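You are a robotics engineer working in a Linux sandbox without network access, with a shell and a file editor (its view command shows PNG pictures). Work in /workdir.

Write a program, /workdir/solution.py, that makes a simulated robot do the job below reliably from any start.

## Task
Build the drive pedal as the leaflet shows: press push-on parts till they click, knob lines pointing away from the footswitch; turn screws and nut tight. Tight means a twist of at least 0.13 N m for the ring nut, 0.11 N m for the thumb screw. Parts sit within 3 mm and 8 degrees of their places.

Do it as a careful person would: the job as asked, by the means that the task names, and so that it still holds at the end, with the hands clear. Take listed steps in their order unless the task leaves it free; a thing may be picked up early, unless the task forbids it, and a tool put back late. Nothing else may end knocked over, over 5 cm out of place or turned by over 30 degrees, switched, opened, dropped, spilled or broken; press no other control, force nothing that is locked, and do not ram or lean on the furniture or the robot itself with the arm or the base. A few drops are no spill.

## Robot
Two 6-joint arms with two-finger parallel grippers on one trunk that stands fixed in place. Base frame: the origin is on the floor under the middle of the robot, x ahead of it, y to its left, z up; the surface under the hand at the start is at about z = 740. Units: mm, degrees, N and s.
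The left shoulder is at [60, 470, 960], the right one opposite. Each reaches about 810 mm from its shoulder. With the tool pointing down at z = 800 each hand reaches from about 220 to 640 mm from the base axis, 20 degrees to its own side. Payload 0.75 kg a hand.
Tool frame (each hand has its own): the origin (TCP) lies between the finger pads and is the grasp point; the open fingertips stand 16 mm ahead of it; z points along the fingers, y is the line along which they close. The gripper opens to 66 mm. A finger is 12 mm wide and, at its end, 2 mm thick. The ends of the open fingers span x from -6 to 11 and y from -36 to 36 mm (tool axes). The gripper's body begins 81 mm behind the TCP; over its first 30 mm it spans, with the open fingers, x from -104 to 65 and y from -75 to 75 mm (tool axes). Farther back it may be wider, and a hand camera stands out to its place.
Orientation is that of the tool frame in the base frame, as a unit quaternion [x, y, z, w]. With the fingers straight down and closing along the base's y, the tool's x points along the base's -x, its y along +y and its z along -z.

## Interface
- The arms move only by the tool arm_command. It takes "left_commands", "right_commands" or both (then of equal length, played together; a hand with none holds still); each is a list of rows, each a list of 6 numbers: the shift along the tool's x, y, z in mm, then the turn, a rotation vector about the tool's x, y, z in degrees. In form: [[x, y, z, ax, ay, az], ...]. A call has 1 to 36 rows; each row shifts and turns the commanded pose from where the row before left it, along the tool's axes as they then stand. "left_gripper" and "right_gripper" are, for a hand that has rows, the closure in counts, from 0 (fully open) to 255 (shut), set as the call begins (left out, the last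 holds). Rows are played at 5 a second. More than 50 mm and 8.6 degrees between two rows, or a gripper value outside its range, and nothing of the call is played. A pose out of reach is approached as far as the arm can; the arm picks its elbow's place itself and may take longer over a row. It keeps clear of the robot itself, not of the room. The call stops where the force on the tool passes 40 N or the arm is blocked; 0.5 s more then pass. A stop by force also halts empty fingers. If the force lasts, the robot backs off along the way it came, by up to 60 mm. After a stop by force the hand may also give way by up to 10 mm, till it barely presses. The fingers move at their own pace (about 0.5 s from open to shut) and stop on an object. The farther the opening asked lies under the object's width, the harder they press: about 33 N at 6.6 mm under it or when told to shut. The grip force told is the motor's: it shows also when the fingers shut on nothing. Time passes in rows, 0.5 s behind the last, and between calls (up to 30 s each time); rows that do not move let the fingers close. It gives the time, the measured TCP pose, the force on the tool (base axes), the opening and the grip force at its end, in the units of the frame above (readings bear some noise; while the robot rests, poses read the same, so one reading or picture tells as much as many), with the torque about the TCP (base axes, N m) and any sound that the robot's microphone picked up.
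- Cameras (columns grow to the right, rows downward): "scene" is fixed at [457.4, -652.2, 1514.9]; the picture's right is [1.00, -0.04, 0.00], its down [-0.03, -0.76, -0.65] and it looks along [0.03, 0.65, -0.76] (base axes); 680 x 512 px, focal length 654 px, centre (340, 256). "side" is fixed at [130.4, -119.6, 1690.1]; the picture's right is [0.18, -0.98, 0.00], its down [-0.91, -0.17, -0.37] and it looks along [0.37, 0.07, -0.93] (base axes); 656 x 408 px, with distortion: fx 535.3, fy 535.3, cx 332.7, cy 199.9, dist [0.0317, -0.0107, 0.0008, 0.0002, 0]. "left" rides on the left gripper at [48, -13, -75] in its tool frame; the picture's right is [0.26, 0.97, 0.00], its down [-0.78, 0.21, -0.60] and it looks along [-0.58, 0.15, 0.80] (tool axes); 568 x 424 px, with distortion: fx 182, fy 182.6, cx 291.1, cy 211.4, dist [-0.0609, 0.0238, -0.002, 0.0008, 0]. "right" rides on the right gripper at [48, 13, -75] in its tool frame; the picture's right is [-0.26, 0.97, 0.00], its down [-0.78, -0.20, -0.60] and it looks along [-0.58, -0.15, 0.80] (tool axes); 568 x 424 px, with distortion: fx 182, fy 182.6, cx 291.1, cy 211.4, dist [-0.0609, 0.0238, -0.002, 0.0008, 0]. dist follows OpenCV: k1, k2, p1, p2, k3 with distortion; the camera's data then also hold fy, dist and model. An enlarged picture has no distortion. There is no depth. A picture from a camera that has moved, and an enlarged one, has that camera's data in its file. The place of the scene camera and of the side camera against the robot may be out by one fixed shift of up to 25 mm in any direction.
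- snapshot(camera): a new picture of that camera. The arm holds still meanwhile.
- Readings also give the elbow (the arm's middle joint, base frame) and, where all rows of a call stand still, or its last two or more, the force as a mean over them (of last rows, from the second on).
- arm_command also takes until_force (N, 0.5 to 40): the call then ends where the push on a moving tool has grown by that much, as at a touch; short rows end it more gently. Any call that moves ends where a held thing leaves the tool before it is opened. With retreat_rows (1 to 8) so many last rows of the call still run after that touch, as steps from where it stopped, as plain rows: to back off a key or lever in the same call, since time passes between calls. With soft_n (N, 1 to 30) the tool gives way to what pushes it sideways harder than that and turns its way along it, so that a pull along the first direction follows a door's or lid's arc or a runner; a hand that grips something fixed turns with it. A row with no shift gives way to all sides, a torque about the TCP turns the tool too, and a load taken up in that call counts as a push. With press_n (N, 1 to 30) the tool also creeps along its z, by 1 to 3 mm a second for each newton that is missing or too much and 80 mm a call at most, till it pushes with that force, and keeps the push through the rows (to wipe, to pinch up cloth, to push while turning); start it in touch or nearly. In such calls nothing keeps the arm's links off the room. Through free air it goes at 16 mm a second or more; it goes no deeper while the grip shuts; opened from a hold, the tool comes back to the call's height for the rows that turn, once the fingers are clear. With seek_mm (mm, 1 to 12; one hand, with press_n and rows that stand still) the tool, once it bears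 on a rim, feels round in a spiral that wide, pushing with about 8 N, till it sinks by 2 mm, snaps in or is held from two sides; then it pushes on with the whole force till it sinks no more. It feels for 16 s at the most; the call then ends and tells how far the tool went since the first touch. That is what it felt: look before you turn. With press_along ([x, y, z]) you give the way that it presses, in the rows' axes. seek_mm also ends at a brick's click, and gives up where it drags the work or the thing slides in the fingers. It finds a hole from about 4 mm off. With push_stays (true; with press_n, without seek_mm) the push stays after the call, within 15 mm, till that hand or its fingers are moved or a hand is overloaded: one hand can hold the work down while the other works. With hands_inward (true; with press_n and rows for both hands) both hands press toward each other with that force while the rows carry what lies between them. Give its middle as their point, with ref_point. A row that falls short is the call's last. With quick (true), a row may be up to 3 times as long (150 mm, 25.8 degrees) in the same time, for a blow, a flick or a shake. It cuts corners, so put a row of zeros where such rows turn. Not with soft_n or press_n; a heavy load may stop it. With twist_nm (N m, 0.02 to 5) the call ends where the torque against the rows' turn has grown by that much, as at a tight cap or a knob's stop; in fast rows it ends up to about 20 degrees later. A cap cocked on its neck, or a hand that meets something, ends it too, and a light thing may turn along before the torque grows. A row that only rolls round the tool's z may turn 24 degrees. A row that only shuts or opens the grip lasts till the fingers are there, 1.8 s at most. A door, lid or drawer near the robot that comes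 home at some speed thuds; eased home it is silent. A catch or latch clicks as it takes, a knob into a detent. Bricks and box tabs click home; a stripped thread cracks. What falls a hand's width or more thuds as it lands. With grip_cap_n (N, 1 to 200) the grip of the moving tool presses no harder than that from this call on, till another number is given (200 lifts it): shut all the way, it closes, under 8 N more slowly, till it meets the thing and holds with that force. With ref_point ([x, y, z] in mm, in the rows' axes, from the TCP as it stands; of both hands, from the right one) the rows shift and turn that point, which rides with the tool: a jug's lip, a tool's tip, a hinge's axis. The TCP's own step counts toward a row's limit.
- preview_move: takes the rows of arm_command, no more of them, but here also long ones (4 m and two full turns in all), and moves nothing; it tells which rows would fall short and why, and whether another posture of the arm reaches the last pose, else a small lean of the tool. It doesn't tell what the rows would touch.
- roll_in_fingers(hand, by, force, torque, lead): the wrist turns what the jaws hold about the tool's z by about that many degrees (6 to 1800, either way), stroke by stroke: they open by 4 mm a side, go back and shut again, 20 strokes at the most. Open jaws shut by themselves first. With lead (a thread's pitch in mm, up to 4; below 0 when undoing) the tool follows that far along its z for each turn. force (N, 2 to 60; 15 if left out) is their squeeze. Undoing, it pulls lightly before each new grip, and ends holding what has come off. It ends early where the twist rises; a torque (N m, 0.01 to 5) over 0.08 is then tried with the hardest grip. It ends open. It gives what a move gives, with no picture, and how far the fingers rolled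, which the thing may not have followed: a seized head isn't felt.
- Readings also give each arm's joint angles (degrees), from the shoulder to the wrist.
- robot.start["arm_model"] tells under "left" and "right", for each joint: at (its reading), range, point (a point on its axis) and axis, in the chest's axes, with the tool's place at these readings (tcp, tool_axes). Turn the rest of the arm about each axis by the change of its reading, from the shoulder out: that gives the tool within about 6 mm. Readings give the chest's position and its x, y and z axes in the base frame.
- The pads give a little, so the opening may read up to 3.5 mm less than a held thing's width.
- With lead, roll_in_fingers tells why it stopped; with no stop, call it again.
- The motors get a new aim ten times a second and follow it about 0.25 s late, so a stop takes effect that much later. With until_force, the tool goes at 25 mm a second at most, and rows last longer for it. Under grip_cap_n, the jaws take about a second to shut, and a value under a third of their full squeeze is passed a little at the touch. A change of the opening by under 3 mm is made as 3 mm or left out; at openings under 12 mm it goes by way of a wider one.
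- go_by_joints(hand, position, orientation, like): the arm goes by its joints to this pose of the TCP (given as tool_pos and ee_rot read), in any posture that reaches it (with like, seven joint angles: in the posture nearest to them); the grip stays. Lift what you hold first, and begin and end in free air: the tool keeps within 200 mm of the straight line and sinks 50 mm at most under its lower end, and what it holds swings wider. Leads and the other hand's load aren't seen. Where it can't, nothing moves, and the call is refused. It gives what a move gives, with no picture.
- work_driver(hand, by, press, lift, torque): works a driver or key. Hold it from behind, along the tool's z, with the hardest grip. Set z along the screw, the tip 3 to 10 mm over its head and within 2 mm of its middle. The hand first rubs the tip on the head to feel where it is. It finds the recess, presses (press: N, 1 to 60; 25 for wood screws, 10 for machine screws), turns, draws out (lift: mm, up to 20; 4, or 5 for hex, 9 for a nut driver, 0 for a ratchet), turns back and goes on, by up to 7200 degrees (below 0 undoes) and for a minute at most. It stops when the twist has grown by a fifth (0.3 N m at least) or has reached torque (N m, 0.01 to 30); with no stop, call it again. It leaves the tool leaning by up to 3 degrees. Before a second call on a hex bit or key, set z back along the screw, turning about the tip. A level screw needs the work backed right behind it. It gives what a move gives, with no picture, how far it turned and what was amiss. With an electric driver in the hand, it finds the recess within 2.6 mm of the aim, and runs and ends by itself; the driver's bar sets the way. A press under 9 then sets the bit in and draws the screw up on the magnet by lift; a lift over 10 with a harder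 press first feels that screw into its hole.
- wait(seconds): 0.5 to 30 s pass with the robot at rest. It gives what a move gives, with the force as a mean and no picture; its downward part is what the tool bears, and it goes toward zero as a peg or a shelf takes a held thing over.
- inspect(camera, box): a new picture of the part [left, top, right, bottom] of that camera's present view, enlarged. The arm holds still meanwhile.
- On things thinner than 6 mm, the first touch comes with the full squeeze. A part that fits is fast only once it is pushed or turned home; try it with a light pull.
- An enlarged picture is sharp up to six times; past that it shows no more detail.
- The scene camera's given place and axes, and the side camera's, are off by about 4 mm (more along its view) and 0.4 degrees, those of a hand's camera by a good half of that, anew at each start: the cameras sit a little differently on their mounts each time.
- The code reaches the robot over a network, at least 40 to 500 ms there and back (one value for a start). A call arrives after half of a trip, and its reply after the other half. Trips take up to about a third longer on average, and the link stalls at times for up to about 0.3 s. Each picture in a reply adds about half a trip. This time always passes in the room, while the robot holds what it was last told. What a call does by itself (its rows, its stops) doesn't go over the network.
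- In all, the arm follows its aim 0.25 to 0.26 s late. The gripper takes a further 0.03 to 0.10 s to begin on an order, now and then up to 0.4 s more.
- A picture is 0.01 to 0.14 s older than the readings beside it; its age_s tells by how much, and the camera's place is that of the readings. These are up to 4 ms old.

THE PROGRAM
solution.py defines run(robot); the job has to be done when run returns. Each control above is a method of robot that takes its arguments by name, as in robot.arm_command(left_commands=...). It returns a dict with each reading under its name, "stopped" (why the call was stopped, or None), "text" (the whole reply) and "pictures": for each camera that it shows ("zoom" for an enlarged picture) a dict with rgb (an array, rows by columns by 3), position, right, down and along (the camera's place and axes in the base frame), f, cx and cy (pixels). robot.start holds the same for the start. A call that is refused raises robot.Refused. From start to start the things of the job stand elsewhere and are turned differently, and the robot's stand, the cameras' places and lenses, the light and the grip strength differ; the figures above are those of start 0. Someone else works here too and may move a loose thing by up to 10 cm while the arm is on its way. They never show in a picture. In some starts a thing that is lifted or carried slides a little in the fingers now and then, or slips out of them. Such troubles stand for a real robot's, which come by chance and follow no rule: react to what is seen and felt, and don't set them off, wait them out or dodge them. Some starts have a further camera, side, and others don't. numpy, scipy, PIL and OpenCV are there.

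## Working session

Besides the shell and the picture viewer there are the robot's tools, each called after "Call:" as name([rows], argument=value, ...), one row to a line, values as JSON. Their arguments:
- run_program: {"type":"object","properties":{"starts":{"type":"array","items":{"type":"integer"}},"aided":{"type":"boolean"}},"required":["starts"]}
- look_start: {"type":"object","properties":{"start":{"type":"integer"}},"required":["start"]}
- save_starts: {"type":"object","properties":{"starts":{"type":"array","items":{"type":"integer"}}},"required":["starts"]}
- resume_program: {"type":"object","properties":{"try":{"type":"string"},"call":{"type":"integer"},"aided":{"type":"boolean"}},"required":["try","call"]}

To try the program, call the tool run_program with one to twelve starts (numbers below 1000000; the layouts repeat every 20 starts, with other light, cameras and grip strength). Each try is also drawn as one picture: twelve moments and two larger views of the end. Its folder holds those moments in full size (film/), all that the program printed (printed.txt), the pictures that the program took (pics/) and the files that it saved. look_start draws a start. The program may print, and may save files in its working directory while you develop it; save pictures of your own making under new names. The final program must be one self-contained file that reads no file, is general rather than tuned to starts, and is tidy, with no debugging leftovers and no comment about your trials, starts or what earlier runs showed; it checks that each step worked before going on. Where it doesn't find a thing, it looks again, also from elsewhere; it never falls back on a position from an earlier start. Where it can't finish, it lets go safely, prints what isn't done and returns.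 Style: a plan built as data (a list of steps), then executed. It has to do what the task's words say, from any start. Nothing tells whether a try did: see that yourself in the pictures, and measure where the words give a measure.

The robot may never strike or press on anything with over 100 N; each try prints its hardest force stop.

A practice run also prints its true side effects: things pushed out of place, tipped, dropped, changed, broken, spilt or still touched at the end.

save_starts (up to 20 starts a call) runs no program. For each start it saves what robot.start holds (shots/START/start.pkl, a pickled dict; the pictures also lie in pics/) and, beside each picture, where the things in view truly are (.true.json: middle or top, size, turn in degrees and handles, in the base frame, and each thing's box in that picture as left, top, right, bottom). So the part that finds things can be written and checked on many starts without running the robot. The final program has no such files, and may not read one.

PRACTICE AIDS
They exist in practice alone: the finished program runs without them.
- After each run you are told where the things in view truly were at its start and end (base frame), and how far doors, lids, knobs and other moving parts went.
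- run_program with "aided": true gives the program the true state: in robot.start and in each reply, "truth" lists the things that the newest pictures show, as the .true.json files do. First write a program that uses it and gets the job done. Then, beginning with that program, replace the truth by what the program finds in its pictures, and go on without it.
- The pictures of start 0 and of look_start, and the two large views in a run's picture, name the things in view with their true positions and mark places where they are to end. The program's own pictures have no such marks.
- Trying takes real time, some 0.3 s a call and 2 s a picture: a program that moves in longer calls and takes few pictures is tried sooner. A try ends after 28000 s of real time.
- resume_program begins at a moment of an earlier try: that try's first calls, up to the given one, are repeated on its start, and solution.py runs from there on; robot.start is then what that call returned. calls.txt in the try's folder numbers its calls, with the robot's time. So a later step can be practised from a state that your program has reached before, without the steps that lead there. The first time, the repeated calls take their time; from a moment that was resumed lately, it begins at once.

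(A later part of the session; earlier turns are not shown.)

```bash
cd /workdir; grep -v '\] v[0-9]' runs/036_start11/log.txt | grep -v -E 'drag|in hand' | cut -c1-140 | sed -n '/SAVED near/,$p' | head -90
```

```text
[c185 t584 r687] SAVED near call 185
[c185 t584 r687] STEP 0 battery
[c189 t597 r698] direct battery 6.09
[c189 t597 r699] by stopover 6.96
[c195 t616 r713] at grip battery [-0.67 -0.15 -0.1  -0.1   0.47 -0.65] cost 6.09 z [-0.   -0.64 -0.77] [-0.03 -0.65 -0.76] [-0.   -0.61  9.0
[c196 t618 r714] gap 24.90 26
[c208 t646 r742] lined up [ 0.18 -0.68  1.15  0.04  0.15  0.09]
[c216 t661 r755] lined up [-0.12 -0.6   1.16 -0.12  0.16 -0.06]
[c221 t670 r763] lined up [-0.11 -0.06  0.53 -0.11 -0.09 -0.36]
[c222 t673 r765] enter 13 14.59 [ 1.9  -1.72 14.59 -0.37 -0.28 -0.06] F [-8 14  3] model [-9 20 11]
[c223 t675 r767] enter 13 10.97 [ 1.09  0.15 10.97  0.25 -0.02 -0.18] F [-7 13  2] model [-2  3  8]
[c224 t678 r770] sink 3 5.11 [ 1.27  0.51  5.11  0.31  0.01 -0.1 ] F [-3  6  3] model [-3  6 10]
[c225 t680 r777] sink 3 1.24 [ 0.76 -0.31  1.24  0.11 -0.11 -0.15] F [-3  5  4] model [-8 15 12]
[c226 t682 r782] sink 3 1.23 [ 0.86 -0.52  1.23  0.08 -0.12 -0.16] F [-3  7  5] model [-7 13 13]
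[c228 t684 r788] down [ 0.66 -1.72  3.08 -0.08  0.09 -0.07]
[c231 t690 r794] END battery [ 0.59 -1.28 -0.46  0.4  -0.04 -0.35]
[c231 t690 r794] SAVED s0 call 231
[c231 t690 r794] STEP 1 board
[c235 t703 r803] direct board 4.06
[c240 t724 r816] at grip board [-0.62 -0.35  0.31 -0.24  0.43  0.42] cost 4.06 z [ 0.    0.5  -0.87] [-0.03  0.5  -0.87] [-49.     2.5   11.
[c241 t726 r817] gap 16.80 18
[c253 t751 r840] lined up [ 0.88 -0.3   0.14 -0.41 -0.27 -0.44]
[c261 t766 r853] lined up [-0.03 -0.87 -0.48 -0.21  0.09 -0.28]
[c264 t771 r858] lined up [ 0.01  0.13  0.19  0.01 -0.03  0.02]
[c265 t774 r861] enter 8 7.10 [ 0.03 -0.18  7.1  -0.14  0.08 -0.13] F [-2 -3  4] model [-6 -4 19]
[c266 t776 r866] enter 8 4.45 [-0.05 -0.3   4.45 -0.13  0.04  0.03] F [-1 -1  3] model [-4 -3 14]
[c267 t779 r871] sink 3 0.79 [ 0.69  0.44  0.79  0.04 -0.15  0.  ] F [ 0 -2  8] model [-5 -4 16]
[c268 t781 r876] sink 3 0.75 [ 0.8   0.55  0.75  0.12 -0.16 -0.  ] F [-4 -3 10] model [-6 -4 16]
[c270 t782 r881] down [ 0.58  0.53  0.81  0.01 -0.18 -0.06]
[c273 t788 r888] END board [ 0.31  0.5   0.45 -0.    0.13 -0.12]
[c273 t788 r888] SAVED s1 call 273
[c273 t788 r888] STEP 2 transistor
[c277 t799 r896] direct transistor inf
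[c277 t799 r909] by stopover 5.21
[c280 t824 r923] at grip transistor [ 0.4  -0.04  1.1   0.03 -0.06 -0.24] cost 5.21 z [1. 0. 0.] [-0.01  0.01 -1.  ] [0. 0. 4.]
[c281 t826 r924] gap 7.60 9
[c286 t841 r937] set down [-0.29 -0.54 -0.08 -0.08 -0.04  0.14]
[c292 t855 r947] direct transistor 4.04
[c298 t874 r959] at grip transistor [ 0.34  0.15  0.81  0.04 -0.    0.02] cost 4.04 z [ 0.77  0.   -0.64] [-0.01  0.65 -0.76] [0.77 0.   5.3
[c299 t876 r960] gap 7.50 9
[c307 t896 r982] lined up [-0.19 -0.62 -0.14 -0.16  0.21  0.11]
[c315 t912 r1007] lined up [ 0.95  0.57  0.47  0.17 -0.06 -0.14]
[c323 t926 r1030] TROUBLE the transistor has slipped
[c335 t969 r1069] direct transistor 4.25
[c338 t983 r1077] at grip transistor [-0.34 -0.65  0.57 -0.15 -0.13  0.  ] cost 4.25 z [ 0.77  0.   -0.64] [-0.    0.64 -0.77] [0. 0. 6.]
[c339 t984 r1078] gap 7.60 9
[c349 t1011 r1100] lined up [ 0.23  0.29 -0.27 -0.3  -0.04  0.13]
[c350 t1014 r1105] enter 4.60 2.23 [-0.32  0.57  2.23 -0.27  0.02  0.31] F [-5 -2  3] model [-5 -3 14]
[c351 t1016 r1111] enter 4.60 1.54 [ 0.11  0.52  1.54 -0.05 -0.11  0.32] F [-2 -3  9] model [-7 -4 16]
[c352 t1018 r1118] push 4 1.43 [ 0.27  0.54  1.43  0.01 -0.24  0.29] F [-2 -4 13] model [-9 -4 19]
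[c353 t1020 r1125]   ! arm_command None ['heard: snap']
[c353 t1020 r1125]   new keys {'heard': 'snap'}
[c353 t1020 r1125] push 8 0.32 [ 0.33  0.35  0.32 -0.11 -0.4   0.16] F [-4 -5 16] model [-10  -4  20]
[c354 t1022 r1132] push 12 -0.12 [ 0.44  0.42 -0.12 -0.28 -0.37 -0.  ] F [-6 -4 20] model [-9 -3 21]
[c355 t1025 r1139] push 16 -1.68 [ 0.79  0.49 -1.68 -0.68 -0.79  0.03] F [-7 -3 24] model [-11  -3  26]
[c356 t1027 r1147] push 20 -1.92 [ 0.96  0.55 -1.92 -0.83 -0.67 -0.18] F [-9 -5 31] model [-12  -4  33]
[c357 t1029 r1155] push 24 -2.11 [ 1.12  0.66 -2.11 -0.79 -0.79 -0.28] F [-8 -5 37] model [-16  -5  39]
[c358 t1030 r1161]   ! arm_command stopped in row 3 (right hand): the force on the tool passed its limit at 48 N (the readings are from afte
[c358 t1030 r1161]   new keys {'stops so far': '1, the hardest at 48 N', 'stopped in row 3 (right hand)': 'the force on the tool passed its 
[c358 t1030 r1161] TROUBLE the arm was stopped (stopped in row 3 (right hand): the force on the tool passed its limit at 48 N (the readings 
[c359 t1032 r1167]   ! arm_command None ['heard: snap']
[c364 t1053 r1202]   ! arm_command None ['heard: pop']
[c384 t1116 r1268] direct transistor 3.94
[c389 t1133 r1281] at grip transistor [-0.14  0.08  0.36  0.21 -0.   -0.06] cost 3.94 z [ 0.77  0.   -0.64] [-0.01  0.65 -0.76] [0.77 0.   5
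[c390 t1135 r1282] gap 7.60 9
[c403 t1167 r1308] lined up [-0.39 -0.81 -0.89 -0.3   0.2  -0.15]
[c409 t1178 r1317] lined up [ 0.06 -0.22 -0.48 -0.74 -0.26  0.07]
[c410 t1181 r1319] enter 4.60 3.19 [ 1.49  1.15  3.19 -0.1  -0.63 -0.  ] F [-1  0  3] model [-15  -5  16]
[c411 t1183 r1320] enter 4.60 0.25 [ 1.41  1.01  0.25 -0.12 -0.69  0.02] F [0 0 2] model [-12  -4  13]
[c412 t1186 r1322] push 4 -5.02 [ 1.58 -1.41 -5.02 -0.79 -0.48 -0.32] F [-5 -1  4] model [-10  -3  11]
[c413 t1188 r1323] push 8 -8.16 [ 2.32 -2.66 -8.16 -1.19 -0.81 -0.41] F [1 1 2] model [-8 -2 10]
[c414 t1190 r1328] push 12 -8.26 [ 2.49 -2.66 -8.26 -1.15 -0.85 -0.46] F [1 0 9] model [-7 -2 11]
[c415 t1192 r1333] push 16 -8.25 [ 2.54 -2.67 -8.25 -1.23 -0.59 -0.7 ] F [-3 -2 14] model [-7 -2 16]
[c416 t1194 r1338] push 20 -8.58 [ 2.7  -2.42 -8.58 -1.34 -0.71 -0.73] F [-5 -2 20] model [-9 -2 22]
[c417 t1197 r1344] push 24 -11.03 [  3.13  -2.9  -11.03  -1.98  -1.3   -0.68] F [-3  0 23] model [-12  -3  29]
[c418 t1199 r1350] push 28 -13.22 [  3.43  -3.14 -13.22  -2.44  -1.56  -1.1 ] F [-2  0 26] model [-20  -5  35]
[c420 t1201 r1356] down [ 3.37 -4.11 -9.61 -8.79 -2.35 -1.47]
[c423 t1206 r1367] END transistor [ 3.43 -3.85 -8.67 -1.39  0.15 -1.5 ]
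[c423 t1206 r1367] SAVED s2 call 423
[c423 t1206 r1367] STEP 3 transistor
[c427 t1221 r1377] direct transistor inf
[c427 t1221 r1390] by stopover 12.80
[c436 t1256 r1410] at grip transistor [ 1.01  0.08  1.2   0.64 -0.61  0.04] cost 12.80 z [0.87 0.   0.5 ] [ 0.47  0.29 -0.84] [-1.    0.    
[c437 t1258 r1411] gap 7.60 9
[c443 t1276 r1427] set down [ 8.52  2.53 24.52  0.27 -1.7   0.62]
[c449 t1289 r1437] direct transistor 4.23
[c454 t1307 r1447] at grip transistor [ 0.42 -0.56  0.35 -0.64  0.   -0.17] cost 4.23 z [ 0.77  0.   -0.64] [ 0.    0.62 -0.79] [0. 0. 6.]
[c455 t1309 r1448] gap 7.60 9
[c468 t1341 r1474] lined up [ 0.61  0.14  0.89  0.79 -0.1  -0.2 ]
[c476 t1356 r1486] lined up [-1.21 -1.29 -1.34 -0.77  0.14 -0.3 ]
```

```bash
cd /workdir && for s in 0 6; do echo == $s; grep -E 'TROUBLE|STEP|SAVED|END|\] mat|  ! |direct|by stop|set down' runs/036_start$s/log.txt | cut -c1-150 | head -48; done
```

```text
== 0
[c131 t402 r430] SAVED found call 131
[c149 t451 r468] set down [ 0.44  0.64 -0.45  0.12  0.1  -0.05]
[c168 t515 r527] set down [-1.19 -0.43  1.32  0.1  -0.21 -0.35]
[c201 t592 r699] mat [-4.07  8.14 -0.13  0.01 -0.01  4.64]
[c201 t592 r699] SAVED near call 201
[c201 t592 r699] STEP 0 battery
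[c209 t619 r721] direct battery inf
[c209 t619 r722] by stopover 5.84
[c218 t648 r747] set down [-0.38 -0.73  0.24 -0.17  0.01  0.16]
[c228 t672 r767] direct battery 5.20
[c281 t775 r862] END battery [-0.57  0.13  5.24  0.1   0.21 -0.22]
[c281 t775 r862] SAVED s0 call 281
[c281 t775 r862] STEP 1 board
[c285 t786 r870] direct board 4.79
[c298 t822 r921] TROUBLE the fingers did not get the board
[c305 t843 r934] direct board inf
[c305 t843 r938] by stopover 34.98
[c314 t865 r959] set down [ 0.92 -1.15  0.76 -0.03 -0.11  0.01]
[c320 t881 r971] direct board inf
[c320 t881 r974] by stopover 34.98
[c331 t908 r999] set down [ 1.26  1.31  0.33  0.2  -0.26  0.03]
[c337 t923 r1011] direct board inf
[c337 t923 r1013] by stopover 34.98
[c347 t948 r1035] set down [-0.32  0.52  0.12  0.1   0.19 -0.09]
[c353 t963 r1046] direct board inf
[c353 t963 r1048] by stopover 34.98
[c363 t986 r1070] set down [-0.43  0.1   0.09  0.09  0.16  0.11]
[c365 t991 r1074] TROUBLE the board cannot be turned the right way
[c372 t1011 r1086] direct board inf
[c372 t1011 r1088] by stopover 34.98
[c382 t1033 r1106] set down [-0.25  0.52  0.38 -0.05 -0.02 -0.05]
[c388 t1049 r1117] direct board inf
[c388 t1049 r1119] by stopover 34.98
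[c397 t1072 r1140] set down [ 0.46  0.78  0.26  0.05  0.01 -0.3 ]
[c403 t1087 r1154] direct board inf
[c403 t1087 r1156] by stopover 34.99
[c414 t1114 r1177] set down [ 0.83  0.23  0.51 -0.18 -0.05 -0.28]
[c420 t1130 r1190] direct board inf
[c420 t1130 r1192] by stopover 34.99
[c429 t1152 r1210] set down [-0.24  0.84  0.46  0.19  0.05 -0.03]
[c431 t1156 r1213] TROUBLE the board cannot be turned the right way
[c438 t1176 r1225] direct board inf
[c438 t1176 r1228] by stopover 34.99
[c448 t1200 r1249] set down [ 0.16 -0.07  0.83  0.08 -0.01  0.08]
[c454 t1215 r1260] direct board inf
[c454 t1215 r1262] by stopover 34.99
[c463 t1238 r1282] set down [-0.43  0.64  0.45 -0.01  0.06  0.3 ]
[c469 t1253 r1293] direct board inf
== 6
[c110 t343 r366] SAVED found call 110
[c129 t404 r422] set down [ 0.32 -0.4   0.26 -0.07 -0.12 -0.13]
[c155 t494 r499] set down [ 0.53  2.53  1.94  0.47 -0.3  -0.  ]
[c195 t598 r709] mat [-14.1   22.8    0.04  -0.01  -0.01  17.01]
[c195 t598 r709] SAVED near call 195
[c195 t598 r709] STEP 0 battery
[c199 t609 r719] direct battery inf
[c199 t609 r723] by stopover 25.72
[c209 t639 r747] set down [0.7  0.18 1.82 0.01 0.12 0.05]
[c215 t655 r761] direct battery inf
[c215 t655 r766] by stopover 25.59
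[c228 t693 r799] set down [-1.3  -1.16  0.46 -0.1   0.39  0.34]
[c234 t709 r812] direct battery inf
[c234 t709 r815] by stopover 25.59
[c244 t739 r839] set down [ 0.63 -0.24  0.96 -0.14 -0.17  0.24]
[c250 t754 r851] direct battery inf
[c250 t754 r854] by stopover 25.59
[c259 t783 r878] set down [-0.37 -0.65 -0.2  -0.2   0.09 -0.06]
[c261 t788 r880] TROUBLE the battery cannot be turned the right way
[c279 t842 r919] direct battery inf
[c279 t842 r923] by stopover 25.59
[c289 t874 r949] set down [-0.36  0.39 -0.69  0.03  0.03 -0.09]
[c295 t889 r961] direct battery inf
[c295 t889 r965] by stopover 25.59
[c304 t918 r988] set down [-0.36  0.89 -0.01  0.03  0.22 -0.2 ]
[c310 t933 r1001] direct battery inf
[c310 t933 r1005] by stopover 25.58
[c320 t964 r1029] set down [ 0.58 -0.38  0.09  0.11 -0.11  0.08]
[c326 t980 r1042] direct battery inf
[c326 t980 r1046] by stopover 25.59
[c337 t1013 r1073] set down [-0.28  0.04 -0.01  0.19 -0.06 -0.16]
[c339 t1018 r1076] TROUBLE the battery cannot be turned the right way
[c346 t1039 r1091] direct battery 0.07
[c349 t1048 r1096] TROUBLE the arm was stopped (out of reach)
[c358 t1074 r1113] direct battery 0.08
[c391 t1143 r1183] END battery [-0.37  0.48 -0.32  0.95  0.69 -0.46]
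[c391 t1143 r1183] SAVED s0 call 391
[c391 t1143 r1183] STEP 1 board
[c395 t1153 r1190] direct board 2.59
[c419 t1215 r1257] END board [-0.62 -0.04  0.38 -0.03 -0.14  0.31]
[c419 t1215 r1257] SAVED s1 call 419
[c419 t1215 r1257] STEP 2 transistor
[c424 t1230 r1268] direct transistor inf
[c424 t1230 r1281] by stopover 9.38
[c438 t1282 r1314] set down [-1.52  2.73  1.54 -0.02  0.04  0.28]
[c446 t1302 r1329] direct transistor 4.22
[c464 t1348 r1395]   ! arm_command None ['heard: snap']
[c468 t1356 r1421]   ! arm_command stopped in row 4 (right hand): the force on the tool passed its limit at 48 N (the readings are from after the stop
```

```bash
cd /workdir; wc -l dev/*.py solution.py tools/*; cat solution.py
```

```text
    272 dev/arm.py
     36 dev/arm0.py
    139 dev/build.py
     86 dev/devlog.py
     18 dev/dv.py
    236 dev/find.py
    111 dev/geom.py
    275 dev/grasp.py
     49 dev/kin.py
     21 dev/lab.py
    120 dev/mat.py
    143 dev/models.py
    156 dev/motion.py
     23 dev/off.py
    269 dev/search.py
    171 dev/shape.py
    203 dev/vis.py
    140 dev/world.py
     12 solution.py
      0 tools/__pycache__
     30 tools/bench.py
     36 tools/bundle.py
     14 tools/close.py
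     16 tools/cols.py
     29 tools/fing.py
     13 tools/fing2.py
     42 tools/fing3.py
     19 tools/fric.py
     78 tools/geofit.py
     56 tools/handfit.py
     47 tools/kinfit.py
     25 tools/leaf.py
      9 tools/m2.py
     21 tools/miss.py
     32 tools/mkset.py
     11 tools/montage.py
     16 tools/ortho.py
     54 tools/partfit.py
     17 tools/plot.py
     29 tools/prep.py
     18 tools/prof.py
     23 tools/replay.py
     17 tools/sheet.py
     26 tools/surv.py
     43 tools/tri.py
     17 tools/truths.py
   3218 total
import sys; sys.path.insert(0,'/workdir/dev')
import build as M, devlog
from build import *
def run(robot):
    devlog.STATE['limit']=2000
    w=make_world(devlog.Counted(robot))
    carry_out(w,get_bearings); devlog.save(w,'found',vars(M))
    carry_out(w,bring_mat_near); devlog.save(w,'near',vars(M))
    for k,seat in enumerate(SEATS):
        say('STEP',k,seat.name)
        carry_out(w,fit_part,seat)
        devlog.save(w,f's{k}',vars(M))wc: tools/__pycache__: Is a directory
```

```bash
cd /workdir; cat dev/build.py dev/arm.py
```

```text
from mat import *  # DEV


# ---------------------------------------------------------------- fitting the parts

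Seat = collections.namedtuple('Seat', 'name base place entries finish')
PROBES = [np.zeros(3)] * 2 + [0.6 * along(angle) for angle in (0, 120, 240)] + [1.1 * along(angle) for angle in (60, 180, 300)]


def line_up(arm, base, seat, rise):
    """Brings the held part to rest so far over its seat, as seen from close by."""
    foot = apply(arm.held.local, (0, 0, min(arm.held.shape.low[2], 0)))
    for _ in range(3):
        goal = holding_at(arm, base.pose @ seat, rise)
        arm.go(goal, 5, within=0.45, pivot=foot)
        check_hold(arm)
        say('lined up', difference(arm.held.pose, shifted(base.pose @ seat, rise * EZ)))  # DEV
        if norm((apply(arm.pose, foot) - apply(holding_at(arm, base.pose @ seat, rise), foot)) * (1, 1, 0.4)) < 0.45:
            return


def shaken(arm):
    """Allows for what a push may have shifted."""
    arm.hand.loosen([0.3, 0.08])
    arm.world.mat.loosen([0.8, 0.8, 0, 0, 0, 0.2])
    arm.world.plate.loosen([0.4, 0.4, 0, 0, 0, 0.2])


def enter(arm, base, seat, entry):
    """Gets the held part past a rim at that height over its seat, feeling around for the way in if it lands on the rim."""
    for probe in PROBES:
        line_up(arm, base, shifted(seat, probe), entry + 1.5)
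        goal = holding_at(arm, base.pose @ shifted(seat, probe))
        for force, step in ((0, 3), (2, 1.5)):
            height = arm.press(goal, force, step)
            say('enter', entry, height, difference(arm.pose, goal), devlog.force(arm))  # DEV
        if height < entry - 1.3:
            return
        arm.relax()
        arm.go(shifted(arm.pose, 2 * EZ), 3)
        shaken(arm)
    raise Trouble(f'the {arm.held.name} does not go in')


def sink(arm, goal, force):
    """Lowers the hand till it is at the goal or gets no further; gives the height that is left."""
    height = arm.pose[2, 3] - goal[2, 3]
    while True:
        last, height = height, arm.press(goal, force, 4)
        say('sink', force, height, difference(arm.pose, goal), devlog.force(arm))  # DEV
        if height < 0.5 or last - height < 1:
            return height


def lay_in(arm, goal):
    sink(arm, goal, 3)


def push_home(arm, goal):
    heard = len(arm.world.sounds)
    for force in (4, 8, 12, 16, 20, 24, 28):
        height = arm.press(goal, force, 2)
        say('push', force, height, difference(arm.pose, goal), devlog.force(arm))  # DEV
        if len(arm.world.sounds) > heard:
            break


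def fit_part(world, seat):
    base = world.plate if seat.base == 'plate' else parts_of(world, seat.base)[0]
    part = max((part for part in world.parts if part.name == seat.name and not part.fitted), key=lambda part: 3 * part.known + part.pose[2, 2])
    part, move = fetch(part, [base.pose @ frame(seat.place)])
    arm, local = move.arm, frame(seat.place, rz(heading((inverse(base.pose) @ move.end)[:3, 0])))
    travel(arm, holding_at(arm, base.pose @ local, seat.entries[0] + 13))
    check_hold(arm)
    for entry in seat.entries:
        enter(arm, base, local, entry)
    seat.finish(arm, holding_at(arm, base.pose @ local))
    arm.relax()
    shaken(arm)
    check_hold(arm)
    say('down', difference(part.pose, base.pose @ local))  # DEV
    let_go(arm, move.grip.width + 2 * move.last_play)
    shaken(arm)
    part.put(base, part.pose, [1, 2])
    part.fitted = True
    observe(world, look_at(arm, part), part)
    say('END', part.name, difference(part.pose, base.pose @ local))  # DEV


SEATS = [Seat('battery', 'plate', (-63, 0, 7), (13,), lay_in),
         Seat('board', 'plate', (15, 0, 13), (8,), lay_in),
         *[Seat('transistor', 'board', (-1, y, 7), (4.6,), push_home) for y in (0, 18, -18)],
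         Seat('lamp', 'board', (-26, 0, 7), (4.6,), push_home),
         Seat('yellow capacitor', 'board', (-26, -18, 7), (4.6,), push_home),
         Seat('blue capacitor', 'board', (-26, 18, 7), (4.6,), push_home),
         Seat('shell', 'plate', (0, 0, 7), (23, 15), lay_in)]


# ---------------------------------------------------------------- carrying out the plan

def put_aside(arm):
    """Leaves the held part at a free place, or else where it was taken from."""
    part, move = arm.held, arm.move
    options = [move.grip._replace(pose=inverse(part.local))]
    poses, extras = zip(*stopovers(part), (move.start, 5))
    station = Station(arm, part, poses, extras, options=options)
    found = plan_move(station, station)
    move = move._replace(end=move.start) if found is NO_MOVE else found
    travel(arm, holding_at(arm, move.end, HOVER))
    arm.go(holding_at(arm, move.end, 1.5), 5)
    let_go(arm, move.grip.width + 2 * move.last_play)


def recover(world):
    """Frees the hands after a step went wrong, and makes sure of the mat."""
    for arm in world.arms:
        if arm.held and arm.gap < arm.move.grip.width / 2:
            arm.held.lay(shifted(arm.held.pose, (MAT_TOP + 5 - arm.held.middle[2]) * EZ))
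            arm.held.known, arm.held = False, None
        elif arm.held:
            put_aside(arm)
        if arm.astray:
            arm.regain()
        retire(arm)
        arm.grip(FULL_OPENING)
    if world.mat.misses >= 2:
        measure_mat(world)


def carry_out(world, action, *details):
    for attempt in range(6):
        try:
            if attempt:
                recover(world)
            return action(world, *details)
        except (Trouble, world.arms[0].robot.Refused) as trouble:
            say('TROUBLE', trouble)  # DEV
            if attempt == 5:
                raise
from world import *  # DEV


# ---------------------------------------------------------------- the arms

SHOULDERS = {'left': np.array([60.0, 470, 960]), 'right': np.array([60.0, -470, 960])}
UPPER_ARM, FOREARM, WRIST_TO_TOOL = np.array([59.55, 0, 300]), 300.0, 199.7
TIP = frame((3.4, 0, 15))
LOWEST, HIGHEST = np.array([-165, -95, 24, -165, 16, -166.0]), np.array([165, 66, 165, 165, 120, 166.0])
SAG = np.array([0, 0.0029, 0.0015, 0.0027, 0.0027, 0])
STICKING = np.array([0.12, 0.45, 0.28, 0.08, 0.08, 0.08])
STIFFNESS = np.array([43, 265, 227, 78, 37, 10.4]) * 1000 * DEG
PACE = np.array([1.6, 1.6, 1.4, 0.9, 1, 0.7])
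SLACK = np.array([0.2, 0.05])
FULL_OPENING = 66.0


class Trouble(Exception):
    """A step did not go as it should."""


def chain(shoulder, q):
    """A point and the axis of each joint, and the pose of the fingertips."""
    upper = rz(q[0]) @ ry(q[1])
    fore = upper @ ry(q[2] - 90)
    twisted = fore @ rx(q[3])
    tool = twisted @ ry(q[4]) @ rx(q[5]) @ ry(90)
    elbow = shoulder + upper @ UPPER_ARM
    wrist = elbow + FOREARM * fore[:, 0]
    points = np.array([shoulder, shoulder, elbow, wrist, wrist, wrist])
    axes = np.array([EZ, upper[:, 1], upper[:, 1], fore[:, 0], twisted[:, 1], tool[:, 2]])
    return points, axes, frame(wrist + WRIST_TO_TOOL * tool[:, 2], tool) @ TIP


def jacobian(points, axes, pivot):
    return np.vstack([np.cross(axes, pivot - points).T * DEG, axes.T])


def postures(shoulder, poses):
    """The joint angles for fingertip poses; not a number where they are too far."""
    tools = np.asarray(poses) @ inverse(TIP)
    wrist = tools[..., :3, 3] - WRIST_TO_TOOL * tools[..., :3, 2] - shoulder
    waist, out, up = np.arctan2(wrist[..., 1], wrist[..., 0]), np.hypot(wrist[..., 0], wrist[..., 1]), wrist[..., 2]
    span, upper, crook = np.hypot(out, up), norm(UPPER_ARM), math.atan2(UPPER_ARM[0], UPPER_ARM[2])
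    with np.errstate(invalid='ignore'):
        lift = np.arctan2(out, up) - np.arccos((upper ** 2 + span ** 2 - FOREARM ** 2) / (2 * upper * span)) - crook
        elbow = np.pi - np.arccos((upper ** 2 + FOREARM ** 2 - span ** 2) / (2 * upper * FOREARM)) + crook
    pitch = lift + elbow - np.pi / 2
    ahead = np.stack([np.cos(waist) * np.cos(pitch), np.sin(waist) * np.cos(pitch), -np.sin(pitch)], -1)
    aside = np.stack([-np.sin(waist), np.cos(waist), 0 * waist], -1)
    w = np.stack([ahead, aside, np.cross(ahead, aside)], -2) @ tools[..., :3, :3] @ ry(-90)
    return np.stack([waist, lift, elbow, np.arctan2(w[..., 1, 0], -w[..., 2, 0]), np.arccos(w[..., 0, 0].clip(-1, 1)),
                     np.arctan2(w[..., 0, 1], w[..., 0, 2])], -1) / DEG


def leeway(q):
    """How many degrees these postures keep from the nearest limit."""
    return np.nan_to_num(np.minimum(q - LOWEST, HIGHEST - q).min(-1), nan=-90)


def between(start, end, share):
    return nudged(start, difference(end, start) * share)


def eased(length, stride):
    """The shares of a way for rows that start and end gently."""
    count = int(math.ceil(1.4 * length / stride + 0.01))
    even = np.arange(1, count + 1) / count
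    return even - 0.7 * np.sin(2 * np.pi * even) / (2 * np.pi)


class Joints(Body):
    """The fingertips' pose by the motors' readings; its six numbers are the joints' zero errors."""

    def __init__(self, world, side):
        super().__init__(world, side + ' arm', None, np.eye(4), [1.5])
        self.shoulder, self.reading, self.zero = SHOULDERS[side], np.zeros(6), np.zeros(6)

    def slopes(self, pivot):
        slopes = np.zeros((6, len(self.world.cover)))
        slopes[:, self.index] = jacobian(self.points, self.axes, pivot)
        return slopes

    def correct(self, step):
        self.zero = self.zero + step
        self.points, self.axes, self.local = chain(self.shoulder, self.reading + self.zero)


class Arm:
    """One arm with its gripper and camera. Its joints are soft and stick, so it steers them by their readings."""

    def __init__(self, robot, world, side):
        self.robot, self.world, self.side, self.shoulder = robot, world, side, SHOULDERS[side]
        self.signs = np.array([1, 1, 1, 1, 1, 1] if side == 'right' else [-1, 1, 1, -1, 1, -1])
        self.joints = Joints(world, side)
        self.hand = Body(world, side + ' hand', self.joints, np.eye(4), SLACK, palm_shape())
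        self.fingers = [Body(world, side + ' finger', self.hand, np.eye(4), [0], finger_shape(k)) for k in (-1, 1)]
        self.gap, self.aim, self.trim, self.held = -1.0, None, np.zeros((3, 6)), None
        self.astray, self.pressing, self.move = True, False, None
        self.read(robot.start)
        self.lens = robot.start['pictures'][side]
        self.camera = Body(world, side + ' camera', self.hand, inverse(self.hand.pose) @ camera_pose(self.lens), [2.5, 0.25])

    @property
    def q(self):
        return self.joints.reading

    @property
    def pose(self):
        return self.hand.pose

    def read(self, reply):
        """Takes the joint angles from a reply, sharpened by the tool's pose in it."""
        q = np.delete(reply[self.side + '_joint angles'], 2) * self.signs
        told = frame(reply[self.side + '_tool_pos'], Rotation.from_quat(reply[self.side + '_ee_rot']).as_matrix()) @ TIP
        points, axes, pose = chain(self.shoulder, q)
        slopes = jacobian(points, axes, pose[:3, 3])
        q = q + np.linalg.solve(slopes.T @ slopes + 2.5 * np.eye(6), slopes.T @ difference(told, pose))
        self.world.fade(self.hand, math.exp(-norm(q - self.q) / 40), SLACK)
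        self.joints.reading = q
        self.joints.correct(np.zeros(6))
        if abs(reply[self.side + '_finger_gap'] - self.gap) > 0.25:
            self.gap = reply[self.side + '_finger_gap']
            for finger, k in zip(self.fingers, (-1, 1)):
                finger.attach(self.hand, frame((0, k * self.gap / 2, 0)), [0.03, 0.15, 0.03, 0.05, 0.05, 0.05])

    def postures(self, poses):
        """The readings at which the fingertips truly have these poses."""
        return postures(self.shoulder, np.asarray(poses) @ inverse(self.hand.local)) - self.joints.zero

    def pose_at(self, q):
        return chain(self.shoulder, q + self.joints.zero)[2] @ self.hand.local

    def aim_for(self, q, ways=np.zeros(6, int), force=np.zeros(3)):
        """The aim that brings the joints to q from these sides, against their weight, friction and a force."""
        points, axes, pose = chain(self.shoulder, q)
        weight = np.cross(points[5] + 95 * axes[5] - points, -EZ)
        load = (axes * np.cross(pose[:3, 3] - points, force)).sum(1) / STIFFNESS - SAG * (axes * weight).sum(1)
        friction = STICKING + [0, 0.55 * abs(load[1]), 0, 0, 0, 0]
        return q + load + friction * ways + self.trim[ways, np.arange(6)]

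    def aims_along(self, path, force=np.zeros(3)):
        """The aims that lead through the postures and then leave the joints free of strain."""
        steps = np.diff([self.q, *path], axis=0)
        ways = np.where(np.abs(steps) > 0.002, np.sign(steps), 0).astype(int)
        aims = [self.aim_for(q, way, force) for q, way in zip([self.q, *path], [ways[0], *ways])]
        return aims + [aims[-1]] * 2, ways[-1]

    def rows(self, aims):
        """The rows of arm_command that lead through the aims."""
        rows, last = [], chain(self.shoulder, self.aim)[2] @ inverse(TIP)
        for aim in aims:
            start, end = last, chain(self.shoulder, aim)[2] @ inverse(TIP)
            step = difference(end, start)
            count = int(max(norm(step[:3]) / 49, norm(step[3:]) / 8.4)) + 1
            for k in range(1, count + 1):
                pose = between(start, end, k / count)
                row, last = inverse(last) @ pose, pose
                rows.append([float(value) for value in (*row[:3, 3], *turn_vector(row[:3, :3]))])
        self.aim, self.pressing = aims[-1], False
        return rows

    def play(self, aims, opening=None, **options):
        play({self: aims}, {self: opening}, **options)

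    def anchor(self, q):
        """Goes by the joints to a posture, after which the aim is known again."""
        aim = self.aim_for(q)
        tool = chain(self.shoulder, aim)[2] @ inverse(TIP)
        self.world.hear(self.robot.go_by_joints(
            hand=self.side, position=tool[:3, 3].tolist(), orientation=Rotation.from_matrix(tool[:3, :3]).as_quat().tolist(),
            like=np.insert(aim * self.signs, 2, 0).tolist()))
        self.aim, self.astray = aim, False

    def regain(self):
        """After a stop, lifts the hand clear and makes its aim known again."""
        self.play(self.aims_along(self.straight(shifted(self.pose, 35 * EZ), 8))[0])
        self.anchor(self.q)

    def follow(self, path, opening=None, learn=True):
        aims, ways = self.aims_along(path)
        self.play(aims + [self.aim_for(path[-1])], opening)
        if np.abs(path[-1] - self.q).max() > 4:
            self.astray = True
            raise Trouble('the arm did not get to its place')
        if learn:
            miss = np.clip(path[-1] - self.q, -0.4, 0.4) * np.abs(ways)
            self.trim[ways, np.arange(6)] += 0.5 * miss
            self.trim[0] = (self.trim[1] + self.trim[-1]) / 2

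    def straight(self, goal, stride=15.0, start=None):
        """The postures along the straight way of the fingertips."""
        start = self.pose if start is None else start
        step = difference(goal, start)
        path = self.postures([between(start, goal, share) for share in eased(max(norm(step[:3]), 3 * norm(step[3:])), stride)])
        if not leeway(path).min() > -6:
            raise Trouble('the way is out of reach')
        return list(path)

    def settle(self, goal, within=0.3, pivot=None, tries=6):
        """Corrects with as few joints as will do, till the pivot (or the fingertips) is within so many mm."""
        for _ in range(tries):
            error = difference(goal, self.pose)
            point = self.pose[:3, 3] if pivot is None else apply(self.pose, pivot)
            error[:3] += np.cross(error[3:] * DEG, point - self.pose[:3, 3])
            scale = np.array([1, 1, 0.6, 0.25, 0.25, 0.25])
            print('   settle', error.round(2)) if self.world.verbose > 1 else None  # DEV
            if norm(error * scale) < within:
                return True
            slopes = jacobian(self.joints.points, self.joints.axes, point) * scale[:, None]
            best = (np.inf, None)
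            for used in itertools.product((0, 1), repeat=6):
                part = slopes * used
                step = np.linalg.solve(part.T @ part + 1e-3 * np.eye(6), part.T @ (error * scale))
                cost = norm(error * scale - part @ step) ** 2 + np.dot(used, [0.06, 0.1, 0.06, 0.01, 0.01, 0.005])
                best = min(best, (cost, tuple(step)))
            self.follow([self.q + best[1]])
        return False

    def go(self, goal, stride=15.0, within=None, opening=None, pivot=None):
        self.follow(self.straight(goal, stride), opening)
        if within:
            self.settle(goal, within, pivot)

    def press(self, goal, force, step):
        """Sinks by a step towards the goal and leans on what is in the way; gives the height that is left."""
        target = shifted(goal, max(self.pose[2, 3] - goal[2, 3] - step, 0) * EZ)
        before, end = self.postures([shifted(target, EZ), target])
        ways = np.where(np.abs(end - before) > 0.01, np.sign(end - before), 0).astype(int)
        first, last = self.aim if self.pressing else self.aim_for(self.q, ways), self.aim_for(end, ways, -force * EZ)
        self.play(list(np.linspace(first, last, int(np.abs((last - first) * PACE).max() / 0.5) + 3)) + [last] * 2)
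        self.pressing = True
        return self.pose[2, 3] - goal[2, 3]

    def relax(self):
        """Takes the strain off the joints where they are."""
        end = self.aim_for(self.q)
        self.play(list(np.linspace(self.aim, end, int(np.abs((end - self.aim) * PACE).max() / 2) + 3)[1:]))

    def grip(self, opening, **options):
        """Sets the fingers and gives the gap that they come to."""
        self.play([self.aim] * 3, opening, **options)
        return self.gap

    def look(self, point, radius):
        """An enlarged picture of the surroundings of a point."""
        lens, local = self.lens, apply(inverse(self.camera.pose), point)
        matrix = np.array([[lens['f'], 0, lens['cx']], [0, lens.get('fy', lens['f']), lens['cy']], [0, 0, 1]])
        middle = cv2.projectPoints(local[None], np.zeros(3), np.zeros(3), matrix, np.array(lens.get('dist', np.zeros(5))))[0]
        size = np.array(lens['rgb'].shape[1::-1])
        half = size / 2 * np.clip(2 * radius * lens['f'] / max(local[2], 20) / size[1], 1 / 6, 0.9)
        middle = np.clip(middle.ravel(), half + 1, size - half - 1)
        reply = self.robot.inspect(camera=self.side, box=np.r_[middle - half, middle + half].tolist())
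        view = View(reply['pictures']['zoom'], self.camera)
        return view


def play(aims, openings={}, **options):
    """Plays aims on one arm or both together."""
    rows = {arm: arm.rows(aims[arm]) for arm in aims}
    count, any_arm = max(map(len, rows.values())), next(iter(aims))
    for first in range(0, count, 36):
        orders = dict(options)
        for arm in rows:
            orders[arm.side + '_commands'] = (rows[arm] + [[0.0] * 6] * (count - len(rows[arm])))[first:first + 36]
            if openings.get(arm) is not None:
                orders[arm.side + '_gripper'] = int(np.clip(round(255 * (1 - openings[arm] / FULL_OPENING)), 0, 255))
        reply = any_arm.world.hear(any_arm.robot.arm_command(**orders))
        if reply['stopped'] or 'out of reach' in reply['text']:
            for arm in rows:
                arm.aim, arm.astray = arm.aim_for(arm.q), True
            raise Trouble(f"the arm was stopped ({reply['stopped'] or 'out of reach'})")
```

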